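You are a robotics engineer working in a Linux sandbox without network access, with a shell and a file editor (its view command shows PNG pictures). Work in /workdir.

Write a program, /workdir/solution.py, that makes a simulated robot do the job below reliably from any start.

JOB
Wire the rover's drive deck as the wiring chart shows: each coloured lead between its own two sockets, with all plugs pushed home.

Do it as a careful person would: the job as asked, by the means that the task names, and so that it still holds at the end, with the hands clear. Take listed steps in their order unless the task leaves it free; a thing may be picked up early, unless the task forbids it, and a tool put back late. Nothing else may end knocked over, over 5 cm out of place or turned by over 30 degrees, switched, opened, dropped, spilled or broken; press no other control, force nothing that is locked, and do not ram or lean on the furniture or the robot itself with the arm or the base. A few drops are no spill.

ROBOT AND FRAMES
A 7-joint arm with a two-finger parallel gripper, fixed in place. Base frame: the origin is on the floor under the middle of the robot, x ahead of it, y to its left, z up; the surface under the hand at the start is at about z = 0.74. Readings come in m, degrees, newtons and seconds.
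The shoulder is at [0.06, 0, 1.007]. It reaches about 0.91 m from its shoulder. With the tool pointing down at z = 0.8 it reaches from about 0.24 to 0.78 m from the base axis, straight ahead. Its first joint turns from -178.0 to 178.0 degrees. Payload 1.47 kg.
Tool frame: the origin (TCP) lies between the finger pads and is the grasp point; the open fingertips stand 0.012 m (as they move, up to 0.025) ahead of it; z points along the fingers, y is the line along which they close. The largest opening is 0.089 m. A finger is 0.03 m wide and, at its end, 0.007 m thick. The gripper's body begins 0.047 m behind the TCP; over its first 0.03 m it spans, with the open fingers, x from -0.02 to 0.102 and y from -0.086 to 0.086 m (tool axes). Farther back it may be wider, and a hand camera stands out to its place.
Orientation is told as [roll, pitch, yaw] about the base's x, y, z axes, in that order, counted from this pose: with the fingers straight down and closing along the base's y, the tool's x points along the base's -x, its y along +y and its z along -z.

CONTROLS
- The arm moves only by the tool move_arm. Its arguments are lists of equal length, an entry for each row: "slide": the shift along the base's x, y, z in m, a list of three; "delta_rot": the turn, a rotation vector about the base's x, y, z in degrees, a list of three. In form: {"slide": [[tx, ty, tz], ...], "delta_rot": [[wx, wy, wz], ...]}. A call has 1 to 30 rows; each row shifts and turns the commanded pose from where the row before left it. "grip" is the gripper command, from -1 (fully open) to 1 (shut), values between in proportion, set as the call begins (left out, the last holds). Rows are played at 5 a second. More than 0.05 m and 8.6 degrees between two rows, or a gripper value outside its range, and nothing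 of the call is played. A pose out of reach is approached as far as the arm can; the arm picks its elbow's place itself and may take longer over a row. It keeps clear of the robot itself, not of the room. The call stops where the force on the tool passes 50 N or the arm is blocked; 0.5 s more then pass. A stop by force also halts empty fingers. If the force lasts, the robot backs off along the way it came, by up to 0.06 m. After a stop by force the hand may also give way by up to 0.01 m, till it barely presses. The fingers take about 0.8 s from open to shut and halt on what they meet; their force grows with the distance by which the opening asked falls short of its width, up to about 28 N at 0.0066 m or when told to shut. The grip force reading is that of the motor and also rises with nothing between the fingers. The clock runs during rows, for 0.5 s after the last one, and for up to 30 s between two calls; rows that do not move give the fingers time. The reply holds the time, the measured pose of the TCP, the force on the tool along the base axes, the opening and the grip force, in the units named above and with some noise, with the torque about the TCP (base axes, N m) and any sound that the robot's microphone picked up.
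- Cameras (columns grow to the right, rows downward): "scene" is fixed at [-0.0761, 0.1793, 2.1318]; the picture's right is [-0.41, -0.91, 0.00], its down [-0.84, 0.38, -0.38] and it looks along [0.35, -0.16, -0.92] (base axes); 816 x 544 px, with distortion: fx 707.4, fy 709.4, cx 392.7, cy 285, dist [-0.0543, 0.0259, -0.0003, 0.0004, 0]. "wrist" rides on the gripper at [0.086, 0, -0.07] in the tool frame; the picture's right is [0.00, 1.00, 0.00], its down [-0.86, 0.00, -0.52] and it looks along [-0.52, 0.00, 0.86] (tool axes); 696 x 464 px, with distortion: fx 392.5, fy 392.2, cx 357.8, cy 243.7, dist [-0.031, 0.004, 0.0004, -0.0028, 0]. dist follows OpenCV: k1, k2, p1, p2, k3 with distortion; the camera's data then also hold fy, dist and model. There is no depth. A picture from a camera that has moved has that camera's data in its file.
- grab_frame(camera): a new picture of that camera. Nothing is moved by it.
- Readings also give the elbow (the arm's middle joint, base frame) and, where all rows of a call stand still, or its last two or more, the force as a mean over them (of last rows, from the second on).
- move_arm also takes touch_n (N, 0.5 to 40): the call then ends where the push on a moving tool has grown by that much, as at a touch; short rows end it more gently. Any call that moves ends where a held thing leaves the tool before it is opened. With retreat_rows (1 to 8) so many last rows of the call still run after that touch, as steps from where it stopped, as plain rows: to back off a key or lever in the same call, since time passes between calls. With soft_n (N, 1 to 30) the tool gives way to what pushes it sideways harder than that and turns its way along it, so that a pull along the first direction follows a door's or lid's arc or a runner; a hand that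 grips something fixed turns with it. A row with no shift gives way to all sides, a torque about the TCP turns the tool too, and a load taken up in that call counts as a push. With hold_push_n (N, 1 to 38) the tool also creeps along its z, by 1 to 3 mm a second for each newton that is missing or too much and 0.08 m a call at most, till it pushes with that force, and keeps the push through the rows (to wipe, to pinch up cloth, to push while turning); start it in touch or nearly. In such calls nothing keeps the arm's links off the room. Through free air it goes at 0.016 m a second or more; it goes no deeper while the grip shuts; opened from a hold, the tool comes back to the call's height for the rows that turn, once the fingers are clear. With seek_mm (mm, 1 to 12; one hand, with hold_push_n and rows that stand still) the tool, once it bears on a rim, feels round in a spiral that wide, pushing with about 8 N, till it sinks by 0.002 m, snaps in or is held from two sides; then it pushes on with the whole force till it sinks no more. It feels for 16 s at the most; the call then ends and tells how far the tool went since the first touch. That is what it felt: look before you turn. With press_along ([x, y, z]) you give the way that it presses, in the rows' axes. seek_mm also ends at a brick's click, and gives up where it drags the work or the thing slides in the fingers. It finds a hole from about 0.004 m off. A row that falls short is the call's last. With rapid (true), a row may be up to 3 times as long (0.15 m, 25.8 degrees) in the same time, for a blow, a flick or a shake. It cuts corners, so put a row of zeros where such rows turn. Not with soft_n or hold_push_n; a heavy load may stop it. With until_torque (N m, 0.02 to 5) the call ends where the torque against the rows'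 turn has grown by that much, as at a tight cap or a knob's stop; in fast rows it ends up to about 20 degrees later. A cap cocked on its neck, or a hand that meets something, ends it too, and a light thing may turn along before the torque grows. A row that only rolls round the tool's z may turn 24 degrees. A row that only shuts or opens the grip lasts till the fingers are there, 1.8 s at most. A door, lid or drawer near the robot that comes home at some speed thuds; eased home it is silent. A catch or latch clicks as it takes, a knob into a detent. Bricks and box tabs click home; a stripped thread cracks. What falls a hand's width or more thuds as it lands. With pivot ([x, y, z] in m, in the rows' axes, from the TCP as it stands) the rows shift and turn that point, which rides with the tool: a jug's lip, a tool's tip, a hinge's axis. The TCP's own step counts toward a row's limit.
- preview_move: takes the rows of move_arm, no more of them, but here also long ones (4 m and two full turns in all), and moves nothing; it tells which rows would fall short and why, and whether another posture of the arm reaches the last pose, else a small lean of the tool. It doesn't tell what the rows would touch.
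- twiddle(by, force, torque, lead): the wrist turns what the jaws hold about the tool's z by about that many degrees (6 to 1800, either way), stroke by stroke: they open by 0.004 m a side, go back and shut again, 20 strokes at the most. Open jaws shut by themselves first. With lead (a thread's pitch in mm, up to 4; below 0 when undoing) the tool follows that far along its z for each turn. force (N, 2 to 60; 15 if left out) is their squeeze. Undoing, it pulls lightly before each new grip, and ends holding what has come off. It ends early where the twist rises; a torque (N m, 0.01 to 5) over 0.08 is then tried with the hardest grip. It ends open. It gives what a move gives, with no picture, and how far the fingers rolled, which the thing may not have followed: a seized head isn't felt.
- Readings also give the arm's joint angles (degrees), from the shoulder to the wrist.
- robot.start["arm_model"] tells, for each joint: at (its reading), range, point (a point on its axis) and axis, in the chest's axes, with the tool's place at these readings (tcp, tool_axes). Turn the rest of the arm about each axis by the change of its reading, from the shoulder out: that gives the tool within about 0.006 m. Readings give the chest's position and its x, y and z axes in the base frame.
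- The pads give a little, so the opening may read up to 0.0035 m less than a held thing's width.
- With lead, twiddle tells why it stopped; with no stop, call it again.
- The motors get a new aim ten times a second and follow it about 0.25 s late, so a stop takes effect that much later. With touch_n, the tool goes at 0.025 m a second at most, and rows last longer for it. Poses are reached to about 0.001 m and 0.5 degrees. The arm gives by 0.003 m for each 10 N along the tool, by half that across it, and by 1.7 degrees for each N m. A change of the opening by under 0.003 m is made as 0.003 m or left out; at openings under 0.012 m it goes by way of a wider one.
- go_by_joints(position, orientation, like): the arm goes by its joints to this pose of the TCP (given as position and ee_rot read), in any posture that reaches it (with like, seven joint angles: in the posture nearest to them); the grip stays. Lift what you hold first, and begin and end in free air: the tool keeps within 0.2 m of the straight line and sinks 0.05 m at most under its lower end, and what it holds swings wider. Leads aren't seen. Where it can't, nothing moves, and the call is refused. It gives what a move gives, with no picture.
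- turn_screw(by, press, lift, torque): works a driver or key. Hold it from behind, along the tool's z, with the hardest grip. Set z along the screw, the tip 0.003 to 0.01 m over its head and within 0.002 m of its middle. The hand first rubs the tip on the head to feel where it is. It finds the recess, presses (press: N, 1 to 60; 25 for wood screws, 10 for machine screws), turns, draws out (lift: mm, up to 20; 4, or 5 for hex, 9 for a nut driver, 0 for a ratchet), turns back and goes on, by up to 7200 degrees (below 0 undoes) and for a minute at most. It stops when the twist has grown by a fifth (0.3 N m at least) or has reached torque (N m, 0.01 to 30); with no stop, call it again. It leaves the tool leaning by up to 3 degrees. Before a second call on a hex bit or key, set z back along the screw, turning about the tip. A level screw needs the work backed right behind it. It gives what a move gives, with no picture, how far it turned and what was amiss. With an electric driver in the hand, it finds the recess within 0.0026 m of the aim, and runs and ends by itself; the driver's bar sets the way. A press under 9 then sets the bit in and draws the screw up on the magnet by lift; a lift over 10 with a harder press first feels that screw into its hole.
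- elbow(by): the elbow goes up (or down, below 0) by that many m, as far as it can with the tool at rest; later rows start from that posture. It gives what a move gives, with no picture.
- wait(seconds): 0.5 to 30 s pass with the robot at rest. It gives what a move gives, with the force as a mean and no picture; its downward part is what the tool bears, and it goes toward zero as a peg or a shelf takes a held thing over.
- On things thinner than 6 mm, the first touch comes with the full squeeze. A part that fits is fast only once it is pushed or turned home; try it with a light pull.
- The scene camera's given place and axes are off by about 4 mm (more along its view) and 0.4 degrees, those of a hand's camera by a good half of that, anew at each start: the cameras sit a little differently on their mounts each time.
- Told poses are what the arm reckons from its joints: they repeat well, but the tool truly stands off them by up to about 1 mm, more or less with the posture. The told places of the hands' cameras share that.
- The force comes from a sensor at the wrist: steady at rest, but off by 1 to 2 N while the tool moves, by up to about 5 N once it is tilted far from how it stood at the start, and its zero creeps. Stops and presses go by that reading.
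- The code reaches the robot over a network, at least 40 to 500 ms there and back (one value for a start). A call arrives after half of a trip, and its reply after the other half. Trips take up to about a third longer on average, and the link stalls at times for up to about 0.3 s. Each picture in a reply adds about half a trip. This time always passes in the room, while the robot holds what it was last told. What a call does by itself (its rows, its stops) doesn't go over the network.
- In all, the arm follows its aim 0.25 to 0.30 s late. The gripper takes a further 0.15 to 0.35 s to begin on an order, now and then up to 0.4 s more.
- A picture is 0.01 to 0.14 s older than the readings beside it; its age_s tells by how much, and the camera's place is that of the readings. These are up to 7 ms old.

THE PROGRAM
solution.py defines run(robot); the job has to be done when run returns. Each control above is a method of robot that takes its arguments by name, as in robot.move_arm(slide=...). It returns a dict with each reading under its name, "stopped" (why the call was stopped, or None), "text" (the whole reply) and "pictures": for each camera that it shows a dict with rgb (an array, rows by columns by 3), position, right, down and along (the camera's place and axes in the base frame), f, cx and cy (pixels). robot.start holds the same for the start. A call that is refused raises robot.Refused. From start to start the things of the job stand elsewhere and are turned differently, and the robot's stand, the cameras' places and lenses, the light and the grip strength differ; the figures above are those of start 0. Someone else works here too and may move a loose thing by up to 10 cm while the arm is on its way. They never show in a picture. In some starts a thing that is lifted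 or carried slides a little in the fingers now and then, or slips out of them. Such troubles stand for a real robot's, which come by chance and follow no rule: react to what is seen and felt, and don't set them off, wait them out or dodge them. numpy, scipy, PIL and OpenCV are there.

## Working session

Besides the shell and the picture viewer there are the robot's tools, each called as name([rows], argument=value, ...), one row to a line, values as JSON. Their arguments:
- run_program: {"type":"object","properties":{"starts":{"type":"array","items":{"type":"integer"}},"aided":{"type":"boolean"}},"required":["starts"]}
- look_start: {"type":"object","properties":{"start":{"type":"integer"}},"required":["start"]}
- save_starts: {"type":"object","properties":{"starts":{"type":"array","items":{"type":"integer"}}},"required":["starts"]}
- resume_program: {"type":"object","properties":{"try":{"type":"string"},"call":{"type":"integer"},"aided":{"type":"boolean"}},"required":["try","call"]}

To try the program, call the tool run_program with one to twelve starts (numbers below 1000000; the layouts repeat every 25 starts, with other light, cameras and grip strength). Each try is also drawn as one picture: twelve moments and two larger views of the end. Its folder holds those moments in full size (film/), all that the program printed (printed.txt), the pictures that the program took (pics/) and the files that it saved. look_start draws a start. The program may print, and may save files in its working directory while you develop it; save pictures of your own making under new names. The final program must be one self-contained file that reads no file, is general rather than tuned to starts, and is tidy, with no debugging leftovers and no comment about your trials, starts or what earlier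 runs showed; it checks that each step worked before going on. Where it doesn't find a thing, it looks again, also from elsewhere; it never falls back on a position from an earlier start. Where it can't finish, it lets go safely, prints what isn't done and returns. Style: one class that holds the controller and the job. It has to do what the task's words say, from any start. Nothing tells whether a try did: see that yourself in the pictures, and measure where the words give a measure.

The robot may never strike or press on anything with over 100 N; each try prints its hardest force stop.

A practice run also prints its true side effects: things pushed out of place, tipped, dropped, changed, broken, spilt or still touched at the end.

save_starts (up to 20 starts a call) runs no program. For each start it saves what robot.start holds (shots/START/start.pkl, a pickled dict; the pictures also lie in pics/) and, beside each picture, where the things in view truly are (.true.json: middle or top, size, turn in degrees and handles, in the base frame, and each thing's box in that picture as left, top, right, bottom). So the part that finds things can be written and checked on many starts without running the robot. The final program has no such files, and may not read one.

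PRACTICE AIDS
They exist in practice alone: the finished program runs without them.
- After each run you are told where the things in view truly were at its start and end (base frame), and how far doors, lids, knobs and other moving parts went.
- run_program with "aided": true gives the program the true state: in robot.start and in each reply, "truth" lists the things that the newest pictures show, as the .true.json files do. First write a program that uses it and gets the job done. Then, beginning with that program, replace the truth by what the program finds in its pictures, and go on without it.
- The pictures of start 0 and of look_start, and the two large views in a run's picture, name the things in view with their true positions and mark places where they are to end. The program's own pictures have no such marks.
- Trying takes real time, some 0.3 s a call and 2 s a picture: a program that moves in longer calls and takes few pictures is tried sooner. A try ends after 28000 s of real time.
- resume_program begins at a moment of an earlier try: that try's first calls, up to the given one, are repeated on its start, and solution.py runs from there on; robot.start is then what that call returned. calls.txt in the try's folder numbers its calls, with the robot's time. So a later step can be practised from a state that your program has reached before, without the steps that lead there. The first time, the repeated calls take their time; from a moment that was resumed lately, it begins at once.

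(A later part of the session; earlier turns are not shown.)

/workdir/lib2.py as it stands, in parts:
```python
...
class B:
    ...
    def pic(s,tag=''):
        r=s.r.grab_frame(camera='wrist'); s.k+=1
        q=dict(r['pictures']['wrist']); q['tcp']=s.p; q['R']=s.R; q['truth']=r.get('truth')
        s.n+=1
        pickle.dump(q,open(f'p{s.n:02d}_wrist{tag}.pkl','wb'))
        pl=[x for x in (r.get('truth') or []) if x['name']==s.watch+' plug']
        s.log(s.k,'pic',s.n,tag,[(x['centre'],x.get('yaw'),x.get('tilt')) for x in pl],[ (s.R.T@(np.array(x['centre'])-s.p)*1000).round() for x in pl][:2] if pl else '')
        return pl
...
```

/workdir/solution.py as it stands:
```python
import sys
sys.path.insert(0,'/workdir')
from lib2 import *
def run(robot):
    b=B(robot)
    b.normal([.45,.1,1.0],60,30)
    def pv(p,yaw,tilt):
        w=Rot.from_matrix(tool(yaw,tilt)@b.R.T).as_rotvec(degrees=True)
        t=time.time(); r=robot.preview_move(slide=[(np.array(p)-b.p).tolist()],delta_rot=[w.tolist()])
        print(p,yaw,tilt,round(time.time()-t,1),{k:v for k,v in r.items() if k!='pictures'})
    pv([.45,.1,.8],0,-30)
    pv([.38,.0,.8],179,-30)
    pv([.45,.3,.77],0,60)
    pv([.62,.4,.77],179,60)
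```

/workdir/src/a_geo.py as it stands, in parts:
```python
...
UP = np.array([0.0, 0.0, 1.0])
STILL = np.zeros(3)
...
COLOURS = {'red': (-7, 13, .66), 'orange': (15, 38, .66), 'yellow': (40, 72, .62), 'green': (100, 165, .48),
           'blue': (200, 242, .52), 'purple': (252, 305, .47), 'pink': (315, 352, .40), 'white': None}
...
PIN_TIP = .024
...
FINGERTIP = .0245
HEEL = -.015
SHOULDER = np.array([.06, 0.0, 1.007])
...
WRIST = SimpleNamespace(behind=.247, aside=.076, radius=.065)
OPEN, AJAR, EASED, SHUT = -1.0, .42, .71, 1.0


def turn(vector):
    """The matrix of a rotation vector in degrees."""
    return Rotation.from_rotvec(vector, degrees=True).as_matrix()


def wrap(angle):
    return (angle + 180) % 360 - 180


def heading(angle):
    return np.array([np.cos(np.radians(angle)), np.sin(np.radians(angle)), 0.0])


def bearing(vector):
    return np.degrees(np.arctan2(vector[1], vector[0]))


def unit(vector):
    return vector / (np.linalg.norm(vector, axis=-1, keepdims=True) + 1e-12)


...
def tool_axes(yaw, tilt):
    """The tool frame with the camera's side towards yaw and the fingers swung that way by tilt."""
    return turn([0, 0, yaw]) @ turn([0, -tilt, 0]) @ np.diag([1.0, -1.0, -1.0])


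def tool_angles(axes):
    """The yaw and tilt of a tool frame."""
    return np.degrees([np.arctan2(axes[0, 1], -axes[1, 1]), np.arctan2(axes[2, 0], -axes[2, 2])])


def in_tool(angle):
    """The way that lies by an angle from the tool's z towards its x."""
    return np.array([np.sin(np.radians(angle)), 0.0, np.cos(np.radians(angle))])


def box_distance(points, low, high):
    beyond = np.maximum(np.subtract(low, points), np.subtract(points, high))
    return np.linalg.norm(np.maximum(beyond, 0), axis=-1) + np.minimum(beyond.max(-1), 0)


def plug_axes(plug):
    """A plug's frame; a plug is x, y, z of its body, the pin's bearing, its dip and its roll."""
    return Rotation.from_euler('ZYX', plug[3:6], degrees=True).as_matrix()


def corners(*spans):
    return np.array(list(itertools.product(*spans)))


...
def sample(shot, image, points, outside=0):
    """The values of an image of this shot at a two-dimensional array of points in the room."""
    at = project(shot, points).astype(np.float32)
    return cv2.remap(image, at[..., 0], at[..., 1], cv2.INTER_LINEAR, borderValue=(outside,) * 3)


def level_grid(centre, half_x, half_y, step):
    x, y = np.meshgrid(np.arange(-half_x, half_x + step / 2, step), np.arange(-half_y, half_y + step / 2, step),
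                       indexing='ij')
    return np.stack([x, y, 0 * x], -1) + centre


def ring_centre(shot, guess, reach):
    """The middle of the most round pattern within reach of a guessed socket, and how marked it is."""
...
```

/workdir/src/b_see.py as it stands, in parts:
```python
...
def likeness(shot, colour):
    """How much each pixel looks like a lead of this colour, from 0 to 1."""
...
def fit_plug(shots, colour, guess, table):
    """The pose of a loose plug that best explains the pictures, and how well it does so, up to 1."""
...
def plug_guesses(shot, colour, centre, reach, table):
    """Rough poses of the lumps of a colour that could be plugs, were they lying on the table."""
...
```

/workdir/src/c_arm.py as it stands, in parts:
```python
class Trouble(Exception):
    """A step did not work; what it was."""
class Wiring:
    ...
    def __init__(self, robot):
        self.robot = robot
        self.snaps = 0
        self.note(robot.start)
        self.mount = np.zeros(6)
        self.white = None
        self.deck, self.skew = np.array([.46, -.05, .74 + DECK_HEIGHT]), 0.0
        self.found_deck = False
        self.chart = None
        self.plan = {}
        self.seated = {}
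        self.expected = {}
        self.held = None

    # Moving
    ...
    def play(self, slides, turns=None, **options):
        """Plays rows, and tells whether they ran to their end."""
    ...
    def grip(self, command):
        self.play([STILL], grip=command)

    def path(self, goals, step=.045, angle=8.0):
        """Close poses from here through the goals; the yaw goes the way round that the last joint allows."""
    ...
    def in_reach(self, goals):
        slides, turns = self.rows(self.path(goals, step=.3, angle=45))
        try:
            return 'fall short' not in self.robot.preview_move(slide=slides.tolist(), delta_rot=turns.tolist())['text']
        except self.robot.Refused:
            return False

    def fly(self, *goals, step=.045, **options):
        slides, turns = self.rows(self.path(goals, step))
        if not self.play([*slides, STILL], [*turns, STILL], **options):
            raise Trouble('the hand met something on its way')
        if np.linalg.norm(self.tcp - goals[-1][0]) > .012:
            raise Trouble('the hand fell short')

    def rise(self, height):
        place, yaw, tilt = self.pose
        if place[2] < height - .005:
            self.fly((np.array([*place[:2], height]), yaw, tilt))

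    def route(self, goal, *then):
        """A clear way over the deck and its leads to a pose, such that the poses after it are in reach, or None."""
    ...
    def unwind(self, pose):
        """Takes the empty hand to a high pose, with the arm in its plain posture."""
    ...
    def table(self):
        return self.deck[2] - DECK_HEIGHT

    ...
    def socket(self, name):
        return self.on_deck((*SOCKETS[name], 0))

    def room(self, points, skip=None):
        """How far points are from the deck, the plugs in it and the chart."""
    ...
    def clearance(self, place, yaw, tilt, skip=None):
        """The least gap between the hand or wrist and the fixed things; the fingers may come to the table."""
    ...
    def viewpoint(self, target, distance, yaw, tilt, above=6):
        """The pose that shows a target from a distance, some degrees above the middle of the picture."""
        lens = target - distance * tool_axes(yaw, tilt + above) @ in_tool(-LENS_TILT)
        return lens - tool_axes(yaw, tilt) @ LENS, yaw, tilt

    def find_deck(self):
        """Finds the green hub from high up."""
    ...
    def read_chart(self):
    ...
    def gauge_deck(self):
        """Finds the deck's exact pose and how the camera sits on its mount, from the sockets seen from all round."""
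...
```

```bash
cd /workdir && cat > src/d_job.py <<'EOF'

    def overview(self, side):
        """Looks over the table on the left (1) or right (-1) of the deck, and notes where it is bare."""
        self.unwind(self.viewpoint(self.deck + (.04, side * .35, -.03), .52, side * 90, 18, above=11))
        shot = self.look()
        plain = (shot.tint < .2) * (np.abs(shot.value / shot.ground - 1) < .3)
        self.views[side] = shot, plain.astype(np.float32)
        return shot

    def bare(self, points):
        """How much of a two-dimensional array of points on the table was bare when last seen."""
        shot, plain = self.views[1 if points[..., 1].mean() > self.deck[1] else -1]
        return sample(shot, plain * shot.clear, points).mean()

    def plugs_in(self, shot, colour, centre, reach):
        fits = [fit_plug([shot], colour, guess, self.table) for guess in plug_guesses(shot, colour, centre, reach, self.table)]
        return [plug for plug, quality in sorted(fits, key=lambda fit: -fit[1]) if quality > .55][:2]

    def find_plugs(self, colour):
        """The loose plugs of a lead."""
        first = self.expected.get(colour, 1)
        for side in (first, -first):
            plugs = self.plugs_in(self.overview(side), colour, self.deck + (.04, side * .3, 0), .34)
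            if plugs:
                self.expected[colour] = side
                return plugs
        raise Trouble('no loose plug was found')

    # Taking a plug

    def grasp(self, plug, tilt):
        """The pose that takes a plug by the back half of its body, and where its tip is in the hand then."""
        angle, axes = 90 - tilt - plug[4], tool_axes(plug[3], tilt)
        for below in np.arange(.007, .001, -.0005):
            tip = np.array([HEEL + below / np.cos(np.radians(angle)), 0, FINGERTIP]) + .025 * in_tool(angle)
            place = plug[:3] + PIN_TIP * plug_axes(plug)[:, 0] - axes @ tip
            if (place + axes @ (HEEL, 0, FINGERTIP))[2] > self.table + .0008:
                break
        return (place, plug[3], tilt), SimpleNamespace(tip=tip, angle=angle)

    def best_tilt(self, plug):
        """How far the hand can lean back over a plug, or None if it can't get at it."""
        for angle in (30, 34, 44, 50, 56, 62, 68):
            tilt = 90 - plug[4] - angle
            pose = self.grasp(plug, tilt)[0]
            if -10 < tilt < 62 and self.clearance(*pose) > 0 and self.route(raised(pose, .07), pose):
                return tilt
        return None

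    def crowding(self, shot, colour, plug):
        """How much of the room that the fingers need beside a plug is taken by other leads."""
        places = corners(np.arange(-.022, .013, .002), (-.019, -.016, -.013, -.01, .01, .013, .016, .019), (-.005,))
        points = (plug[:3] + places @ turn([0, 0, plug[3]]).T)[None]
        return np.max([sample(shot, likeness(shot, other), points) for other in COLOURS if other != colour], axis=0).mean()

    def choose_plug(self, colour, plugs):
        shot = self.views[self.expected[colour]][0]
        options = [(plug, self.best_tilt(plug)) for plug in plugs]
        options = [(plug, tilt) for plug, tilt in options if tilt is not None]
        if not options:
            raise Trouble('no plug is within reach')
        return min(options, key=lambda option: 200 * self.crowding(shot, colour, option[0]) - option[1] - option[0][4])

    def refit(self, shots, colour, plug):
        """A plug as some pictures show it, even if it has moved a little."""
        fit, quality = fit_plug(shots, colour, plug, self.table)
        if quality < .6:
            for guess in plug_guesses(shots[-1], colour, plug, .06, self.table):
                fit, quality = max((fit, quality), fit_plug(shots, colour, guess, self.table), key=lambda one: one[1])
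        if quality < .45:
            raise Trouble('the plug is not where it was')
        return fit

    def take(self, colour, plug, tilt):
        pose = self.grasp(plug, tilt)[0]
        sides = [(pose[0] + .13 * UP + side * .12 * heading(plug[3] + 90), plug[3], min(tilt, 45)) for side in (-1, 1)]
        shots = []
        for side in sorted(sides, key=lambda side: -np.linalg.norm(side[0] - self.deck)):
            goals = self.route(side, raised(pose, .07))
            if goals:
                self.fly(*goals, grip=AJAR)
                shots.append(self.look())
                plug = self.refit(shots, colour, plug)
                self.fly(raised(self.grasp(plug, tilt)[0], .07))
                break
        else:
            self.fly(*self.route(raised(pose, .07)), grip=AJAR)
        plug = self.refit(shots + [self.look()], colour, plug)
        tilt = self.best_tilt(plug)
        if tilt is None:
            raise Trouble('the plug is out of reach')
        pose, hold = self.grasp(plug, tilt)
        self.fly(raised(pose, .03), raised(pose, .012), pose, step=.025)
        self.grip(SHUT)
        if not .0135 < self.state['opening'] < .0178:
            self.grip(AJAR)
            self.fly(raised(pose, .08))
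            raise Trouble('the fingers did not close on the plug')
        hold.colour = colour
        hold.tip = (plug[:3] + PIN_TIP * plug_axes(plug)[:, 0] - self.tcp) @ self.axes * (1, 0, 1)
        self.held = hold
        self.look()
        self.fly(raised(pose, .05))
        self.look()

    # Setting it in

    def carrying(self, point, yaw, tilt, hold=None):
        """The pose that has the tip of the held plug at a point."""
        return point - tool_axes(yaw, tilt) @ (hold or self.held).tip, yaw, tilt

    def entries(self, name, cord):
        """The hand's yaws and tilts for a socket, best first, with the cord to leave it towards a bearing."""
        mouth, options = self.socket(name), []
        ahead = bearing(mouth - SHOULDER)
        now = self.path([self.pose])[0][1]
        for yaw in ahead + np.arange(-150, 151, 15):
            aslant = abs(wrap(yaw + 180 - cord))
            for lean in (0, 14, 19, 24, 29, 34, 40, 46):
                tilt = lean - self.held.angle
                poses = self.carrying(mouth, yaw, tilt), self.carrying(mouth - SEAT * UP, yaw, tilt, swivelled(self.held, lean))
                if tilt > -36 and min(self.clearance(*pose) for pose in poses) > 0:
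                    options.append((lean + 8 * (lean > 0) + (aslant / 22) ** 2 + abs(yaw - now) / 40, yaw, tilt))
                    break
        return [option[1:] for option in sorted(options)]

    def lay_way(self, name, partner):
        """The bearing from a socket in which its lead's other end is best left on the table."""
        mouth = self.socket(name)

        def cost(angle):
            way = heading(angle)
            end = (mouth + .21 * way) * (1, 1, 0) + self.table * UP
            line = mouth + np.arange(.03, .19, .01)[:, None] * way + .035 * UP
            return (150 * (1 - self.bare(level_grid(end, .045, .045, .005)))
                    + 2000 * max(0, .05 - self.room(end[None] + .02 * UP)[0]) + 1000 * max(0, .025 - self.room(line).min())
                    + abs(wrap(angle - bearing(self.socket(partner) - mouth))) / 6)

        return min(range(-170, 180, 5), key=cost)

    def bring_first(self, name, way):
        """Lifts the whole lead and trails it to a socket, so that its other end is left on the table."""
        mouth = self.socket(name)
        start = mouth + .2 * heading(way)
        crossing = (start[1] - self.deck[1]) * (self.tcp[1] - self.deck[1]) < 0
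        height = self.table + (.42 if crossing else .33)
        place, yaw, tilt = self.pose
        lift = (np.array([*(place - .08 * heading(yaw))[:2], height]), yaw, min(tilt, 30))
        for yaw, tilt in self.entries(name, way)[:12]:
            goals = [lift] + [self.carrying(point, yaw, tilt) for point in
                              (np.array([*start[:2], height - .03]), np.array([*start[:2], self.table + .24]),
                               mouth + .06 * heading(way) + .14 * UP, mouth + HOVER * UP)]
            if self.in_reach(goals + [self.carrying(mouth, yaw, tilt)]):
                return self.fly(*goals)
        raise Trouble('the socket is out of reach')

    def bring_second(self, name, anchor):
        """Carries a plug whose other end is plugged in to its socket, keeping the cord slack."""
        mouth, anchor = self.socket(name), self.socket(anchor)
        place, yaw, tilt = self.pose
        tip = place + self.axes @ self.held.tip
        lift = self.carrying(anchor + min(.15, np.linalg.norm((tip - anchor)[:2])) * heading(bearing(tip - anchor)) + .13 * UP, yaw, tilt)
        for yaw, tilt in self.entries(name, bearing(anchor - mouth))[:12]:
            goals = [lift, self.carrying(mouth + .13 * UP, yaw, tilt), self.carrying(mouth + HOVER * UP, yaw, tilt)]
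            if self.in_reach(goals + [self.carrying(mouth, yaw, tilt)]):
                return self.fly(*goals)
        raise Trouble('the socket is out of reach')

    def sight_socket(self, shot, name):
        """A socket's mouth, moved onto the line of sight in which its ring shows."""
        mouth = self.socket(name)
        ring, _ = ring_centre(shot, mouth, .004)
        if ring is None:
            return mouth
        sight = unit(ring - shot.place)
        seen = shot.place + sight * ((mouth - shot.place) @ sight)
        return seen if np.linalg.norm(seen - mouth) < .0025 else mouth

    def press(self, force, slides, turns=None, **options):
        return self.play(slides, turns, hold_push_n=force, press_along=[0, 0, -1], **options)

    def swivel(self, lean, yaw):
        """With the pin's tip in the mouth, eases the fingers and moves them on till the plug stands upright."""
        ahead, pivot = heading(yaw), pivot_of(self.held)
        self.press(13, [STILL] * 2 + [.001 * ahead] * 5)
        self.look()
        self.press(13, [STILL] * 5, grip=EASED)
        goal = (self.tcp + self.axes @ pivot) @ ahead + travel_for(lean)
        for _ in range(3):
            left = goal - (self.tcp + self.axes @ pivot) @ ahead
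            if left < .0012:
                break
            left += max(-.003, (7 + self.force @ ahead) / 2000)
            count = int(left / .002) + 1
            self.press(13, [ahead * left / count] * count + [STILL] * 2)
        left = goal - (self.tcp + self.axes @ pivot) @ ahead
        self.held = swivelled(self.held, lean - np.degrees(left / LEVER[0]))
        self.look()
        self.press(10, [STILL] * 5, grip=SHUT, soft_n=1)

    def push_home(self, yaw):
        """Pushes harder and harder, then rocks the plug about its tip, until it snaps in."""
        before, rocked = self.snaps, 0
        for force, rock in ((10, 0), (18, 0), (26, 0), (24, 5), (24, -5), (24, 10), (24, -10), (31, 0)):
            if rock != rocked:
                count = abs(rock - rocked) // 2 + 1
                self.press(14, [STILL] * count, [heading(yaw + 90) * (rock - rocked) / count] * count,
                           pivot=(self.axes @ self.held.tip).tolist())
                rocked = rock
            self.press(force, [STILL] * 6, soft_n=1)
            self.look()
            if self.snaps > before:
                return True
        return False

    def plug_in(self, name):
        """From just over a socket, sets the held plug in and pushes it home."""
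        _, yaw, tilt = self.pose
        mouth = self.sight_socket(self.look(), name)
        lean = self.held.angle + tilt
        if lean < 6:
            tilt, lean = -self.held.angle, 0
        short = (.002 - .0025 * np.sin(np.radians(lean))) * (lean > 0)
        landing = self.carrying(mouth + .004 * UP - short * heading(yaw), yaw, tilt)
        self.fly(raised(landing, .008), landing, step=.02)
        before = self.snaps
        if lean:
            self.swivel(lean, yaw)
        if self.snaps == before and not self.push_home(yaw):
            self.press(2, [STILL] * 4, soft_n=1)
            self.fly(raised(self.pose, HOVER))
            raise Trouble('the plug did not go home')
        self.seated[name] = self.held.colour
        self.press(2, [STILL] * 4, soft_n=1)
        self.let_go()

    def let_go(self):
        self.grip(AJAR)
        self.held = None
        self.rise(self.deck[2] + .2)

    # The job

    def wire_end(self, colour):
        """Plugs in one more end of a lead."""
        first, second = self.plan[colour]
        plug, tilt = self.choose_plug(colour, self.find_plugs(colour))
        self.take(colour, plug, tilt)
        if first in self.seated:
            self.bring_second(second, first)
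            self.plug_in(second)
        else:
            way = self.lay_way(first, second)
            self.bring_first(first, way)
            self.plug_in(first)
            self.expected[colour] = 1 if self.socket(first)[1] + .2 * heading(way)[1] > self.deck[1] else -1

    def survey(self):
        self.find_deck()
        self.read_chart()
        self.gauge_deck()
        for side in (-1, 1):
            shot = self.overview(side)
            for colour in COLOURS:
                if self.plugs_in(shot, colour, self.deck + (.04, side * .3, 0), .34):
                    self.expected.setdefault(colour, side)
EOF
python3 - <<'EOF'
s=open('/workdir/src/a_geo.py').read()
s=s.replace("OPEN, AJAR, EASED, SHUT = -1.0, .42, .71, 1.0\n","""OPEN, AJAR, EASED, SHUT = -1.0, .42, .71, 1.0
LEVER = (.0285, .010)  # where a plug swivels in eased fingers: behind its tip, and towards the camera
SEAT = .009  # how deep the pin goes into a socket
HOVER = .045
""")
s=s.replace('''def box_distance(''','''def raised(pose, height):
    return (pose[0] + height * UP, *pose[1:])


def pivot_of(hold):
    """The point, in the tool frame, about which a held plug swivels."""
    return hold.tip - LEVER[0] * in_tool(hold.angle) + LEVER[1] * in_tool(hold.angle + 90)


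def travel_for(lean):
    """How far the fingers have to move on to bring a leaning plug upright on its tip."""
    return LEVER[0] * np.sin(np.radians(lean)) + LEVER[1] * (1 - np.cos(np.radians(lean)))


def swivelled(hold, by):
    """A hold (the tip in the tool frame, the pin's angle from the tool's z) after the plug has swivelled."""
    pivot = pivot_of(hold)
    return SimpleNamespace(**{**vars(hold), 'tip': pivot + turn([0, -by, 0]) @ (hold.tip - pivot), 'angle': hold.angle - by})


def box_distance(''')
open('/workdir/src/a_geo.py','w').write(s)
s=open('/workdir/src/c_arm.py').read()
s=s.replace("        self.expected = {}\n","        self.expected = {}\n        self.views = {}\n")
open('/workdir/src/c_arm.py','w').write(s)
EOF
cat > devtail.py <<'EOF'


# ---- development wrapper ----
import pickle, time, os, traceback, functools
np.set_printoptions(precision=4, suppress=True, linewidth=220)
LOG = open('log.txt', 'w')
def log(*a): print(*a, file=LOG, flush=True)
def short(v):
    if isinstance(v, SimpleNamespace): return 'shot' if hasattr(v, 'rgb') else short(vars(v))
    if isinstance(v, dict): return '{' + ' '.join(f'{k}:{short(x)}' for k, x in v.items()) + '}'
    if isinstance(v, (list, tuple, np.ndarray)): return '[' + ' '.join(short(x) for x in list(v)[:8]) + ']'
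    if isinstance(v, (float, np.floating)): return f'{v:.4f}' if abs(v) < 1.5 else f'{v:.1f}'
    return str(v)
class Spy:
    def __init__(s, robot): s.r = robot; s.start = robot.start; s.Refused = robot.Refused; s.n = 0; s.t = 0; s.pic = None
    def __getattr__(s, name):
        def call(**k):
            s.n += 1
            r = getattr(s.r, name)(**k)
            s.truth = r.get('truth')
            if name == 'grab_frame': s.pic = r['pictures'][k['camera']]
            elif name == 'preview_move':
                if 'short' in r['text']: log('     pv', r['text'][:150])
            else:
                s.t = r['t']
                R = Rotation.from_euler('xyz', r['ee_rot'], degrees=True).as_matrix() @ tool_axes(180, 0)
                extra = [l for l in r['text'].split('\n') if not l.startswith(('joints allow', 'stops so far')) and l.split(':')[0] not in ('t','position','ee_rot','force','moment','opening','grip_force','joint angles','elbow','chest position','chest axes','mean force','mean moment')]
                opts = ' '.join(f'{a[:4]}={short(b)}' for a, b in k.items() if a in ('grip', 'hold_push_n', 'soft_n', 'seek_mm', 'touch_n'))
                log(f"  {s.n} t{r['t']:.0f} {name[:2]}{len(k.get('slide', ''))} {opts}", short(r['position']), short(tool_angles(R).round(1) + 0.), 'F', r['force'], 'M', r['moment'], r['opening'], r['grip_force'], 'J', np.round(r['joint angles']).astype(int).tolist() if len(k.get('slide', 'x' * 20)) > 12 else '', ' '.join(extra)[:200])
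            return r
        return call
class Dev(Wiring):
    shots = 0
    def look(self):
        shot = super().look(); self.shots += 1
        T = self.robot.truth or []
        q = dict(self.robot.pic); q.update(tcp=self.tcp, R=self.axes, truth=T, opening=self.state['opening'], mount=self.mount, white=self.white, deck=self.deck, skew=self.skew, chart=self.chart, seated=dict(self.seated), held=vars(self.held).copy() if self.held else None, call=self.robot.n)
        q['rgb'] = None; cv2.imwrite(f'q{self.shots:03d}.png', self.robot.pic['rgb'][..., ::-1]); pickle.dump(q, open(f'q{self.shots:03d}.pkl', 'wb'))
        extra = ''
        if self.held:
            P = [x for x in T if x['name'] == self.held.colour + ' plug' and np.linalg.norm(np.array(x['centre']) - self.tcp) < .07]
            mid = self.held.tip - .023 * in_tool(self.held.angle); way = self.axes @ in_tool(self.held.angle)
            extra = f"believed {(mid * 1000).round(1)} a{self.held.angle:.0f} off-vertical {np.degrees(np.arccos(-way[2])):.0f}"
            for x in P[:1]: extra += f" | true {((np.array(x['centre']) - self.tcp) @ self.axes * 1000).round(1)} off-vertical {x['tilt']} at {x['centre']}"
        log('   pic', self.shots, extra)
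        return shot
    def refit(self, shots, colour, plug):
        fit = super().refit(shots, colour, plug)
        P = [x for x in self.robot.truth or [] if x['name'] == colour + ' plug' and np.linalg.norm(np.array(x['centre']) - fit[:3]) < .04]
        log('   refit', short(fit), f'q{fit_plug(shots, colour, fit, self.table)[1]:.2f}', *[f"err {((fit[:3] - .001 * plug_axes(fit)[:, 0] - x['centre']) * 1000).round(1)} yaw {wrap(2 * (fit[3] - x['yaw'] - 90)) / 2:.0f} true dip {90 - x['tilt']}" for x in P])
        return fit
def traced(name):
    inner = getattr(Dev, name)
    def call(self, *a, **k):
        if name not in QUIET: log(f'{name}', short(a), f'call {self.robot.n}')
        try: r = inner(self, *a, **k)
        except Trouble as e: log(f'{name} !! {e}'); raise
        if r is not None: log(f' {name} ->', short(r[:3] if name == 'entries' else r))
        return r
    setattr(Dev, name, call)
QUIET = ('entries', 'lay_way', 'choose_plug', 'find_plugs', 'sight_socket', 'push_home', 'see_held')
for name in QUIET + ('wire_end', 'take', 'bring_first', 'bring_second', 'plug_in', 'swivel', 'put_down', 'unplug', 'check_seats', 'tow'):
    if hasattr(Dev, name): traced(name)
START = int(os.getcwd().split('start')[-1].split('_')[0]) if 'start' in os.getcwd() else -1
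EOF
cat > build.sh <<'EOF'
#!/bin/bash
# build.sh [main file]: with a main file builds the development version, without it the final one
cd /workdir
if [ -n "$1" ]; then cat src/[a-d]_*.py devtail.py $1 > solution.py; else cat src/[a-e]_*.py > solution.py; fi
python3 -m py_compile solution.py && wc -l solution.py
EOF
chmod +x build.sh
cat > m1.py <<'EOF'
def run(robot):
    w = Dev(Spy(robot))
    try:
        w.survey()
        log('deck', w.deck, w.skew, w.mount, w.chart, w.plan, w.expected)
        order = ['red', 'green', 'yellow', 'orange'] if START % 2 else ['white', 'pink', 'purple', 'blue']
        for c in order:
            for end in range(2):
                try: w.wire_end(c)
                except Trouble as e:
                    if w.held: raise
                    w.wire_end(c)
    except Exception: log(traceback.format_exc())
    w.unwind(w.viewpoint(w.deck, .36, 0, 35)); w.look()
    print(w.seated)
EOF
./build.sh m1.py
```

```text
969 solution.py
```

run_program(starts=[0,2,5,7], aided=true)

```text
start 0: the program ran to its end; ended at 208 s after 163 calls; force stops 0; side effects: drive pink lead a is still touched; picture: runs/017_start0/film.png
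truly, at the start (base frame, m): red lead middle [0.419, 0.299, 0.744]; red plug middle [0.283, 0.282, 0.748], turned -83.0 degrees; red plug middle [0.555, 0.316, 0.748], turned -83.0 degrees; yellow lead middle [0.437, -0.398, 0.744]; yellow plug middle [0.573, -0.396, 0.748], turned -89.0 degrees; blue lead middle [0.362, 0.364, 0.744]; blue plug middle [0.225, 0.362, 0.748], turned -89.0 degrees; blue plug middle [0.499, 0.366, 0.748], turned -89.0 degrees; white lead middle [0.481, 0.17, 0.744]; white plug middle [0.346, 0.154, 0.748], turned -84.0 degrees; white plug middle [0.617, 0.186, 0.748], turned -83.0 degrees; green lead middle [0.375, -0.265, 0.744]; green plug middle [0.512, -0.266, 0.748], turned -87.0 degrees; orange lead middle [0.407, 0.23, 0.744]; orange plug middle [0.271, 0.216, 0.748], turned -84.0 degrees; orange plug middle [0.543, 0.245, 0.748], turned -84.0 degrees
truly, at the end (base frame, m): red lead middle [0.419, 0.299, 0.744]; red plug middle [0.283, 0.282, 0.748], turned -83.0 degrees; red plug middle [0.555, 0.316, 0.748], turned -83.0 degrees; yellow lead middle [0.437, -0.398, 0.744]; yellow plug middle [0.3, -0.401, 0.748], turned -89.0 degrees; yellow plug middle [0.573, -0.396, 0.748], turned -89.0 degrees; blue lead middle [0.362, 0.364, 0.744]; blue plug middle [0.225, 0.362, 0.748], turned -89.0 degrees; blue plug middle [0.499, 0.366, 0.748], turned -89.0 degrees; white lead middle [0.444, -0.173, 0.854]; white plug middle [0.483, -0.172, 0.787], turned 52.0 degrees; white plug middle [0.415, -0.128, 0.787], turned -5.0 degrees; green lead middle [0.375, -0.267, 0.744]; green plug middle [0.244, -0.236, 0.748], turned -110.0 degrees; green plug middle [0.512, -0.266, 0.748], turned -83.0 degrees; orange lead middle [0.407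, 0.23, 0.744]
{'4': 'white', 'LF': 'white', '8': 'pink'}

start 2: the program ran to its end; ended at 84 s after 60 calls; force stops 0; side effects: none; picture: runs/017_start2/film.png
truly, at the start (base frame, m): red lead middle [0.469, 0.252, 0.744]; red plug middle [0.334, 0.275, 0.748], turned -100.0 degrees; red plug middle [0.603, 0.229, 0.748], turned -100.0 degrees; yellow lead middle [0.522, -0.328, 0.744]; yellow plug middle [0.386, -0.314, 0.748], turned -96.0 degrees; yellow plug middle [0.658, -0.341, 0.748], turned -96.0 degrees; blue lead middle [0.414, 0.332, 0.744]; blue plug middle [0.282, 0.365, 0.748], turned -104.0 degrees; blue plug middle [0.547, 0.298, 0.748], turned -104.0 degrees; white lead middle [0.436, 0.128, 0.744]; white plug middle [0.3, 0.147, 0.748], turned -98.0 degrees; white plug middle [0.571, 0.11, 0.748], turned -98.0 degrees; green lead middle [0.362, -0.309, 0.744]; green plug middle [0.225, -0.314, 0.748], turned -88.0 degrees; green plug middle [0.498, -0.305, 0.748], turned -88.0 degrees; orange lead middle [0.37, 0.197, 0.744]
truly, at the end (base frame, m): red lead middle [0.469, 0.252, 0.744]; red plug middle [0.334, 0.275, 0.748], turned -100.0 degrees; red plug middle [0.603, 0.229, 0.748], turned -100.0 degrees; yellow lead middle [0.522, -0.328, 0.744]; yellow plug middle [0.386, -0.314, 0.748], turned -96.0 degrees; yellow plug middle [0.658, -0.341, 0.748], turned -96.0 degrees; blue lead middle [0.414, 0.332, 0.744]; blue plug middle [0.282, 0.365, 0.748], turned -104.0 degrees; blue plug middle [0.547, 0.298, 0.748], turned -104.0 degrees; white lead middle [0.439, -0.247, 0.795]; white plug middle [0.414, -0.176, 0.787], turned -146.0 degrees; white plug middle [0.51, -0.253, 0.753], turned -84.0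 degrees; green lead middle [0.362, -0.309, 0.744]; green plug middle [0.225, -0.314, 0.748], turned -88.0 degrees; green plug middle [0.498, -0.305, 0.748], turned -88.0 degrees; orange lead middle [0.37, 0.197, 0.744]
{'4': 'white'}

start 5: the program ran to its end; ended at 69 s after 53 calls; force stops 0; side effects: none; picture: runs/017_start5/film.png
truly, at the start (base frame, m): red lead middle [0.478, 0.344, 0.744]; red plug middle [0.341, 0.35, 0.748], turned -93.0 degrees; red plug middle [0.614, 0.338, 0.748], turned -93.0 degrees; yellow lead middle [0.469, -0.349, 0.744]; yellow plug middle [0.332, -0.354, 0.748], turned -88.0 degrees; yellow plug middle [0.605, -0.345, 0.748], turned -88.0 degrees; blue lead middle [0.49, 0.455, 0.744]; blue plug middle [0.355, 0.435, 0.748], turned -82.0 degrees; blue plug middle [0.626, 0.474, 0.748], turned -82.0 degrees; white lead middle [0.503, 0.22, 0.744]; white plug middle [0.367, 0.209, 0.748], turned -85.0 degrees; white plug middle [0.639, 0.232, 0.748], turned -85.0 degrees; green lead middle [0.562, -0.25, 0.744]; green plug middle [0.43, -0.212, 0.748], turned -106.0 degrees; green plug middle [0.694, -0.287, 0.748], turned -103.0 degrees; orange lead middle [0.568, 0.248, 0.744]
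truly, at the end (base frame, m): red lead middle [0.462, 0.13, 0.825]; red plug middle [0.461, 0.199, 0.76], turned -153.0 degrees; red plug middle [0.515, 0.064, 0.787], turned -156.0 degrees; yellow lead middle [0.469, -0.349, 0.744]; yellow plug middle [0.332, -0.354, 0.748], turned -88.0 degrees; yellow plug middle [0.605, -0.345, 0.748], turned -88.0 degrees; blue lead middle [0.49, 0.455, 0.744]; blue plug middle [0.355, 0.435, 0.748], turned -82.0 degrees; blue plug middle [0.626, 0.474, 0.748], turned -82.0 degrees; white lead middle [0.503, 0.22, 0.744]; white plug middle [0.367, 0.209, 0.748], turned -85.0 degrees; white plug middle [0.639, 0.232, 0.748], turned -85.0 degrees; green lead middle [0.562, -0.25, 0.744]; green plug middle [0.43, -0.212, 0.748], turned -106.0 degrees; green plug middle [0.694, -0.287, 0.748], turned -103.0 degrees; orange lead middle [0.568, 0.248, 0.744]
{'1': 'red'}

start 7: the program ran to its end; ended at 65 s after 52 calls; force stops 0; side effects: drive red lead b is still touched; picture: runs/017_start7/film.png
truly, at the start (base frame, m): red lead middle [0.606, 0.334, 0.744]; red plug middle [0.47, 0.32, 0.748], turned -84.0 degrees; red plug middle [0.742, 0.348, 0.748], turned -84.0 degrees; yellow lead middle [0.657, -0.376, 0.744]; yellow plug middle [0.525, -0.411, 0.748], turned -76.0 degrees; yellow plug middle [0.788, -0.336, 0.748], turned -73.0 degrees; blue lead middle [0.528, 0.37, 0.744]; blue plug middle [0.392, 0.368, 0.748], turned -89.0 degrees; blue plug middle [0.665, 0.372, 0.748], turned -89.0 degrees; white lead middle [0.547, 0.2, 0.744]; white plug middle [0.41, 0.201, 0.748], turned -90.0 degrees; white plug middle [0.683, 0.199, 0.748], turned -90.0 degrees; green lead middle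 [0.535, -0.273, 0.744]; green plug middle [0.399, -0.255, 0.748], turned -97.0 degrees; green plug middle [0.67, -0.291, 0.748], turned -97.0 degrees; orange lead middle [0.614, 0.225, 0.744]
truly, at the end (base frame, m): red lead middle [0.395, -0.03, 0.92]; red plug middle [0.379, -0.004, 0.788], turned -112.0 degrees; red plug middle [0.46, -0.05, 0.998], turned -90.0 degrees; yellow lead middle [0.657, -0.376, 0.744]; yellow plug middle [0.525, -0.411, 0.748], turned -76.0 degrees; yellow plug middle [0.788, -0.336, 0.748], turned -73.0 degrees; blue lead middle [0.528, 0.37, 0.744]; blue plug middle [0.392, 0.368, 0.748], turned -89.0 degrees; blue plug middle [0.665, 0.372, 0.748], turned -89.0 degrees; white lead middle [0.547, 0.2, 0.744]; white plug middle [0.41, 0.201, 0.748], turned -90.0 degrees; white plug middle [0.683, 0.199, 0.748], turned -90.0 degrees; green lead middle [0.535, -0.273, 0.744]; green plug middle [0.399, -0.255, 0.748], turned -97.0 degrees; green plug middle [0.67, -0.291, 0.748], turned -97.0 degrees; orange lead middle [0.613, 0.213, 0.744]
{}
```

```bash
cd /workdir && cut -c1-235 runs/017_start0/log.txt | sed -n '14,200p' | grep -v '^  File\|^    [a-z~^]' | head -150
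```

```text
   pic 7 
  15 t23 mo2  [0.3319 0.0239 0.9930] [-50.0 40.0] F [-0.5, 0.0, -0.2] M [-0.01, -0.08, 0.02] 0.0889 0.0 J  
  16 t26 go0  [0.4350 -0.3580 1.1688] [-89.9 18.0] F [0.0, 0.1, -0.3] M [-0.03, -0.01, 0.01] 0.0889 0.1 J [-34, 0, -3, 88, -14, 81, 53] 
   pic 8 
  18 t31 go0  [0.4346 0.2569 1.1687] [89.9 18.0] F [-0.3, -0.1, -0.2] M [0.02, -0.04, -0.03] 0.0889 0.0 J [38, -10, -11, 98, 14, 83, -63] 
   pic 9 
deck [ 0.3944 -0.0514  0.7724] 0.030063452117512435 [ 0.2389 -0.4599 -3.0313 -0.0732 -0.0797  0.0076] [ 0.595  -0.1308  0.7399 -0.5013] {'red': ('1', 'BATTERY'), 'orange': ('6', 'RR'), 'yellow': ('2', 'LM'), 'green': ('5', 'LR'), 'blue
wire_end [white] call 19
  20 t33 go0  [0.4346 0.2569 1.1688] [89.9 18.0] F [-0.2, -0.1, -0.5] M [0.04, -0.03, -0.02] 0.0889 0.1 J [38, -10, -11, 98, 14, 83, -63] 
   pic 10 
 find_plugs -> [[0.3438 0.1522 0.7489 188.6 -3.8 14.9] [0.6177 0.1841 0.7486 3.5 -3.7 -14.6]]
 choose_plug -> [[0.6177 0.1841 0.7486 3.5 -3.7 -14.6] 49.7]
take [white [0.6177 0.1841 0.7486 3.5 -3.7 -14.6] 49.7] call 22
  24 t37 mo16 grip=0.4200 [0.5943 0.3022 0.8990] [3.6 44.8] F [-0.3, 0.0, -0.2] M [0.0, -0.05, -0.05] 0.0263 0.0 J [37, 17, -8, 118, -79, 17, 99] 
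   pic 11 
   refit [0.6176 0.1840 0.7493 2.9 -2.7 -22.7] q0.84 err [-0.4 -2.1  1.3] yaw -4 true dip 0
  26 t39 mo4  [0.6017 0.1833 0.8396] [2.8 49.7] F [-0.4, 0.0, 0.0] M [0.01, -0.04, -0.03] 0.0263 0.2 J  
   pic 12 
   refit [0.6171 0.1850 0.7505 4.7 -4.5 -22.7] q0.79 err [-0.9 -1.1  2.5] yaw -2 true dip 0
  29 t42 mo5  [0.6007 0.1826 0.7698] [4.8 50.6] F [-0.3, -0.2, 0.0] M [0.02, -0.02, -0.02] 0.0263 0.0 J  
  30 t43 mo1 grip=1.0000 [0.6007 0.1825 0.7698] [4.8 50.5] F [-0.5, -0.3, 0.0] M [0.02, -0.05, -0.02] 0.0158 28.3 J  
   pic 13 believed [-3.6 -0.  25.7] a44 off-vertical 95 | true [-5.8  0.9 27.2] off-vertical 90 at [0.618, 0.183, 0.748]
  32 t45 mo3  [0.6000 0.1841 0.8201] [4.8 50.5] F [-0.4, 0.2, -0.5] M [-0.01, -0.07, -0.07] 0.0158 27.7 J  
   pic 14 believed [-3.6 -0.  25.7] a44 off-vertical 95 | true [-6.2  0.5 27.2] off-vertical 90 at [0.617, 0.185, 0.798]
 lay_way -> -85
bring_first [4 -85] call 33
 entries -> [[85.2 -30.0] [100.2 -30.0] [70.2 -30.0]]
  35 t52 mo30  [0.4188 -0.1568 0.9239] [85.0 -29.9] F [-0.7, 0.4, -0.3] M [-0.06, -0.08, 0.06] 0.0158 28.5 J [44, -20, -50, 140, -51, 66, -61] 
  36 t53 mo3  [0.4161 -0.1166 0.8602] [85.0 -29.9] F [-0.3, 0.3, -0.1] M [-0.03, -0.04, 0.03] 0.0158 28.4 J  
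plug_in [4] call 36
   pic 15 believed [-3.6 -0.  25.7] a44 off-vertical 14 | true [-6.  -0.5 26.7] off-vertical 10 at [0.414, -0.135, 0.84]
 sight_socket -> [0.4149 -0.1278 0.7723]
  38 t55 mo4  [0.4156 -0.1198 0.8196] [85.0 -29.9] F [-0.2, 0.4, -0.3] M [-0.06, -0.03, 0.04] 0.0158 27.9 J  
swivel [14.1 85.0] call 38
  39 t57 mo7 hold=13 [0.4169 -0.1166 0.8157] [84.7 -30.8] F [-2.3, -4.7, 11.6] M [-0.49, 0.06, 0.0] 0.0158 27.5 J  
   pic 16 believed [-3.6 -0.  25.7] a44 off-vertical 13 | true [-6.1 -0.2 27.8] off-vertical 9 at [0.415, -0.136, 0.795]
  41 t58 mo5 hold=13 grip=0.7100 [0.4169 -0.1168 0.8158] [85.0 -30.4] F [-1.6, -4.4, 11.2] M [-0.49, 0.1, -0.02] 0.0158 17.8 J  
  42 t60 mo7 hold=13 [0.4168 -0.1086 0.8110] [84.9 -30.5] F [-1.7, -5.4, 12.0] M [-0.51, 0.06, 0.01] 0.0158 17.7 J  
   pic 17 believed [-6.5  0.  24.4] a28 off-vertical 2 | true [-6.6 -0.1 27.1] off-vertical 4 at [0.415, -0.128, 0.791]
  44 t62 mo5 hold=10 grip=1.0000 soft=1 [0.4167 -0.1093 0.8111] [85.3 -29.6] F [0.2, -1.3, 7.8] M [-0.27, -0.04, 0.03] 0.0158 27.9 J  
  45 t64 mo6 hold=10 soft=1 [0.4166 -0.1094 0.8111] [85.4 -29.6] F [-0.7, 0.0, 10.6] M [-0.25, -0.03, 0.03] 0.0158 27.4 J  
   pic 18 believed [-6.5  0.  24.4] a28 off-vertical 2 | true [-7.2 -0.1 27.2] off-vertical 5 at [0.415, -0.129, 0.791]
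  47 t66 mo6 hold=18 soft=1 [0.4167 -0.1089 0.8099] [85.3 -30.2] F [-0.8, -0.7, 15.4] M [-0.41, -0.03, 0.05] 0.0158 28.0 J  
   pic 19 believed [-6.5  0.  24.4] a28 off-vertical 2 | true [-7.4 -0.1 27.3] off-vertical 5 at [0.415, -0.129, 0.79]
  49 t68 mo6 hold=26 soft=1 [0.4167 -0.1082 0.8063] [84.9 -30.8] F [-1.6, -0.6, 23.9] M [-0.63, -0.01, 0.0] 0.0158 28.6 J  heard: snap
   pic 20 believed [-6.5  0.  24.4] a28 off-vertical 3 | true [-7.2 -0.1 26.8] off-vertical 4 at [0.415, -0.128, 0.787]
 push_home -> True
  51 t70 mo4 hold=2 soft=1 [0.4165 -0.1086 0.8066] [85.3 -29.9] F [0.3, 2.9, 4.4] M [-0.37, -0.12, 0.06] 0.0158 28.1 J  
  52 t71 mo1 grip=0.4200 [0.4164 -0.1086 0.8066] [85.3 -30.0] F [-0.5, 0.4, -0.1] M [-0.06, -0.07, 0.05] 0.0259 0.1 J  
  53 t73 mo5  [0.4143 -0.1099 0.9700] [85.5 -29.4] F [-0.5, 0.3, 0.3] M [-0.01, -0.06, 0.03] 0.0259 0.0 J  
wire_end [white] call 53
  54 t74 mo2  [0.4150 -0.1095 0.9923] [85.5 -29.5] F [-0.2, 0.6, 0.0] M [-0.07, -0.04, 0.03] 0.0259 0.1 J  
  55 t77 go0  [0.4353 -0.3598 1.1689] [-90.1 18.0] F [-0.1, 0.8, 0.2] M [-0.1, -0.02, 0.0] 0.0259 0.1 J [-30, 1, -8, 87, -14, 82, 53] 
   pic 21 
 find_plugs -> [[0.3935 -0.2647 0.7503 277.0 15.8 -2.4]]
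 choose_plug -> [[0.3935 -0.2647 0.7503 277.0 15.8 -2.4] 44.2]
take [white [0.3935 -0.2647 0.7503 277.0 15.8 -2.4] 44.2] call 57
  59 t81 mo11 grip=0.4200 [0.2717 -0.2665 0.9030] [-82.8 44.4] F [-0.1, 0.7, -0.1] M [-0.08, -0.01, 0.0] 0.0259 0.1 J  
   pic 22 
   refit [0.4024 -0.2719 0.7523 341.0 38.9 -0.3929] q0.69 err [ 6.7 -0.6 -9.1] yaw 69 true dip 72
  61 t84 mo9  [0.3916 -0.2684 0.8459] [-18.9 44.2] F [-0.5, 0.7, -0.1] M [-0.07, -0.08, -0.08] 0.0259 0.2 J  
   pic 23 
take !! the plug is not where it was
wire_end !! the plug is not where it was
wire_end [white] call 62
  63 t87 mo5  [0.3913 -0.2684 0.9926] [-19.1 43.8] F [-0.5, 0.0, -0.1] M [-0.02, -0.06, -0.02] 0.0259 0.0 J  
  64 t90 go0  [0.4348 -0.3593 1.1694] [-90.0 17.9] F [-0.4, 0.5, -0.1] M [-0.07, -0.05, 0.02] 0.0259 0.0 J [-33, 1, -4, 87, -14, 81, 53] 
   pic 24 
 find_plugs -> [[0.4626 -0.3491 0.7485 284.6 -2.1 4.6]]
 choose_plug -> [[0.4626 -0.3491 0.7485 284.6 -2.1 4.6] 48.1]
take [white [0.4626 -0.3491 0.7485 284.6 -2.1 4.6] 48.1] call 66
  68 t94 mo10 grip=0.4200 [0.3424 -0.3647 0.8976] [-75.5 45.1] F [-0.6, 0.5, 0.1] M [-0.05, -0.06, 0.05] 0.0259 0.2 J  
   pic 25 
   refit [0.4651 -0.3489 0.7507 284.2 11.1 24.3] q0.87 err [ 2.8  0.1 -5.1] yaw -2 true dip 24
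  70 t95 mo4  [0.4615 -0.3347 0.8427] [-75.6 47.8] F [-0.6, 0.8, 0.0] M [-0.09, -0.06, 0.04] 0.0259 0.0 J  
   pic 26 
   refit [0.4622 -0.3493 0.7560 289.4 22.6 24.5] q0.84 err [-0.2 -0.4  0.4] yaw 3 true dip 24
  73 t98 mo5  [0.4585 -0.3398 0.7802] [-71.0 37.6] F [-0.3, 0.5, -0.1] M [-0.07, -0.04, 0.0] 0.0259 0.0 J  
  74 t100 mo1 grip=1.0000 [0.4590 -0.3386 0.7802] [-71.0 37.6] F [-0.4, 0.6, -0.1] M [-0.07, -0.05, 0.01] 0.0158 28.2 J  
   pic 27 believed [-5.5  0.  26.8] a30 off-vertical 68 | true [-6.2  0.5 25.8] off-vertical 66 at [0.462, -0.349, 0.756]
  76 t101 mo3  [0.4583 -0.3397 0.8306] [-70.4 37.6] F [-0.5, 0.6, -0.1] M [-0.08, -0.07, 0.02] 0.0158 28.7 J  
   pic 28 believed [-5.5  0.  26.8] a30 off-vertical 68 | true [-5.7 -0.1 25.4] off-vertical 66 at [0.462, -0.35, 0.807]
bring_second [LF 4] call 77
 entries -> [[-37.3 -30.0] [-52.3 -30.0] [-67.3 -30.0]]
  79 t105 mo17  [0.4974 -0.1847 0.8595] [-37.3 -30.3] F [0.1, 0.1, -0.5] M [0.0, 0.05, 0.02] 0.0158 28.1 J [-32, 32, 8, 90, 2, 87, 12] 
plug_in [LF] call 79
   pic 29 believed [-5.5  0.  26.8] a30 off-vertical 0 | true [-6.2  0.2 25. ] off-vertical 2 at [0.483, -0.174, 0.841]
 sight_socket -> [0.4825 -0.1728 0.7724]
  81 t107 mo4  [0.4971 -0.1836 0.8206] [-37.4 -30.1] F [-0.2, 0.1, -0.3] M [-0.01, 0.0, 0.01] 0.0158 27.5 J  
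  82 t109 mo6 hold=10 soft=1 [0.4978 -0.1835 0.8107] [-37.3 -30.3] F [-1.7, 1.2, 9.0] M [0.05, 0.12, 0.03] 0.0158 27.6 J  
   pic 30 believed [-5.5  0.  26.8] a30 off-vertical 0 | true [-6.2  0.6 25.3] off-vertical 2 at [0.483, -0.173, 0.792]
  84 t111 mo6 hold=18 soft=1 [0.4980 -0.1835 0.8053] [-37.2 -30.7] F [-2.4, 3.0, 16.2] M [0.01, 0.31, 0.0] 0.0158 27.8 J  heard: snap
   pic 31 believed [-5.5  0.  26.8] a30 off-vertical 1 | true [-5.7  0.1 24.7] off-vertical 2 at [0.484, -0.173, 0.787]
 push_home -> True
  86 t112 mo4 hold=2 soft=1 [0.4976 -0.1833 0.8055] [-37.3 -30.0] F [0.2, 0.1, 4.6] M [-0.02, 0.04, 0.02] 0.0158 28.0 J  
  87 t114 mo1 grip=0.4200 [0.4976 -0.1833 0.8054] [-37.3 -30.1] F [0.0, 0.4, 0.2] M [-0.07, 0.01, 0.03] 0.0259 0.0 J  
  88 t116 mo5  [0.4967 -0.1829 0.9716] [-37.4 -29.8] F [-0.3, 0.3, 0.0] M [-0.04, -0.02, 0.0] 0.0259 0.0 J  
wire_end [pink] call 88
  89 t117 mo2  [0.4968 -0.1832 0.9918] [-37.3 -29.8] F [-0.6, 0.4, -0.3] M [-0.04, -0.03, -0.01] 0.0259 0.1 J  
  90 t118 go0  [0.4351 -0.3597 1.1695] [-90.0 18.2] F [-0.2, 0.4, -0.2] M [-0.06, -0.02, 0.01] 0.0259 0.0 J [-32, 1, -5, 87, -14, 81, 53] 
   pic 32 
 find_plugs -> [[0.5035 -0.3413 0.7512 7.7 4.5 -2.6] [0.2374 -0.3970 0.7519 190.8 -5.6 2.3]]
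 choose_plug -> [[0.5035 -0.3413 0.7512 7.7 4.5 -2.6] 55.5]
take [pink [0.5035 -0.3413 0.7512 7.7 4.5 -2.6] 55.5] call 93
  95 t123 mo17 grip=0.4200 [0.5020 -0.4624 0.8998] [7.5 44.7] F [-0.3, 0.3, -0.1] M [-0.04, -0.04, -0.07] 0.0259 0.0 J [-52, 27, -5, 102, 63, 48, -107] 
   pic 33 
   refit [0.5038 -0.3425 0.7523 11.1 9.3 0.6672] q0.95
  97 t125 mo4  [0.4875 -0.3459 0.8428] [11.4 55.6] F [-0.5, -0.2, -0.2] M [0.02, -0.05, -0.07] 0.0259 0.0 J  
   pic 34 
   refit [0.5037 -0.3410 0.7491 7.8 3.2 -1.0639] q0.93
  100 t128 mo5  [0.4859 -0.3437 0.7678] [7.8 57.0] F [-0.5, 0.3, -0.3] M [-0.02, -0.07, -0.1] 0.0259 0.1 J  
  101 t129 mo1 grip=1.0000 [0.4858 -0.3437 0.7679] [7.8 57.0] F [-0.5, 0.2, -0.1] M [-0.03, -0.08, -0.11] 0.0158 28.3 J  
   pic 35 believed [-5.4 -0.  26.4] a30 off-vertical 87
  103 t130 mo3  [0.4864 -0.3432 0.8184] [7.8 56.6] F [-0.5, 0.4, -0.5] M [-0.02, -0.07, -0.11] 0.0158 28.0 J  
   pic 36 believed [-5.4 -0.  26.4] a30 off-vertical 87
 lay_way -> -115
bring_first [8 -115] call 104
 entries -> [[82.9 -30.0] [97.9 -30.0] [7.9 -30.0]]
  106 t137 mo29  [0.3772 -0.1107 0.8598] [82.9 -29.9] F [-0.4, 0.4, -0.3] M [-0.06, -0.05, 0.05] 0.0158 27.9 J [-43, -18, 40, 154, -27, 44, -67] 
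plug_in [8] call 106
   pic 37 believed [-5.4 -0.  26.4] a30 off-vertical 0
 sight_socket -> [0.3747 -0.1279 0.7724]
  108 t138 mo4  [0.3773 -0.1095 0.8201] [82.9 -29.9] F [-0.7, 0.3, -0.2] M [-0.04, -0.09, 0.07] 0.0158 27.9 J  
  109 t140 mo6 hold=10 soft=1 [0.3775 -0.1093 0.8141] [82.8 -31.0] F [-1.2, -0.9, 5.8] M [-0.23, 0.0, 0.04] 0.0158 27.2 J  
   pic 38 believed [-5.4 -0.  26.4] a30 off-vertical 1
  111 t142 mo6 hold=18 soft=1 [0.3780 -0.1089 0.8108] [82.7 -31.4] F [-2.1, 0.4, 17.0] M [-0.39, 0.04, 0.05] 0.0158 28.0 J  
   pic 39 believed [-5.4 -0.  26.4] a30 off-vertical 1
  113 t144 mo6 hold=26 soft=1 [0.3780 -0.1084 0.8058] [82.6 -32.2] F [-1.5, 1.6, 20.0] M [-0.55, -0.01, 0.04] 0.0158 28.2 J  heard: snap
   pic 40 believed [-5.4 -0.  26.4] a30 off-vertical 2
 push_home -> True
  115 t146 mo4 hold=2 soft=1 [0.3777 -0.1087 0.8061] [82.7 -31.3] F [-1.3, 2.1, 5.8] M [-0.33, -0.06, -0.03] 0.0158 28.2 J  
  116 t147 mo1 grip=0.4200 [0.3777 -0.1087 0.8061] [82.7 -31.4] F [-0.5, 0.5, -0.3] M [-0.08, -0.05, 0.05] 0.0259 0.0 J  
  117 t149 mo5  [0.3753 -0.1093 0.9700] [82.7 -30.7] F [-0.5, 0.7, -0.2] M [-0.11, -0.05, 0.06] 0.0259 0.0 J  
wire_end [pink] call 117
  118 t150 mo2  [0.3759 -0.1097 0.9922] [82.8 -30.9] F [-0.3, 0.4, -0.3] M [-0.07, -0.04, 0.03] 0.0259 0.1 J  
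  119 t154 go0  [0.4345 -0.3597 1.1689] [-90.0 17.9] F [-0.2, 0.2, -0.4] M [-0.05, -0.03, 0.01] 0.0259 0.0 J [-44, 1, 6, 87, -14, 81, 53] 
   pic 41 
 find_plugs -> [[0.3588 -0.2637 0.7498 152.4 9.7 6.1]]
 choose_plug -> [[0.3588 -0.2637 0.7498 152.4 9.7 6.1] 50.3]
take [pink [0.3588 -0.2637 0.7498 152.4 9.7 6.1] 50.3] call 121
  123 t159 mo20 grip=0.4200 [0.3177 -0.3776 0.9014] [152.1 45.0] F [-0.2, 0.1, -0.4] M [0.01, 0.06, 0.0] 0.0259 0.1 J [-43, 37, -6, 79, -12, 106, 159] 
   pic 42 
   refit [0.3608 -0.2633 0.7499 156.3 9.9 4.9] q0.92
  125 t161 mo5  [0.3750 -0.2692 0.8413] [156.8 50.4] F [-0.4, 0.2, -0.2] M [-0.02, 0.04, 0.01] 0.0259 0.1 J  
   pic 43 
   refit [0.3600 -0.2660 0.7563 144.3 29.9 24.2] q0.93
  128 t164 mo6  [0.3656 -0.2706 0.7818] [144.3 30.1] F [0.0, 0.2, -0.1] M [-0.01, 0.04, 0.02] 0.0259 0.0 J  
  129 t165 mo1 grip=1.0000 [0.3658 -0.2706 0.7821] [144.3 30.1] F [-0.1, 0.2, 0.6] M [-0.01, 0.03, 0.02] 0.0173 27.7 J  
   pic 44 believed [-6.   0.  26.9] a30 off-vertical 60
  131 t167 mo3  [0.3657 -0.2697 0.8309] [144.4 30.0] F [-0.1, 0.1, -0.5] M [-0.01, 0.03, 0.0] 0.0169 28.0 J  
```

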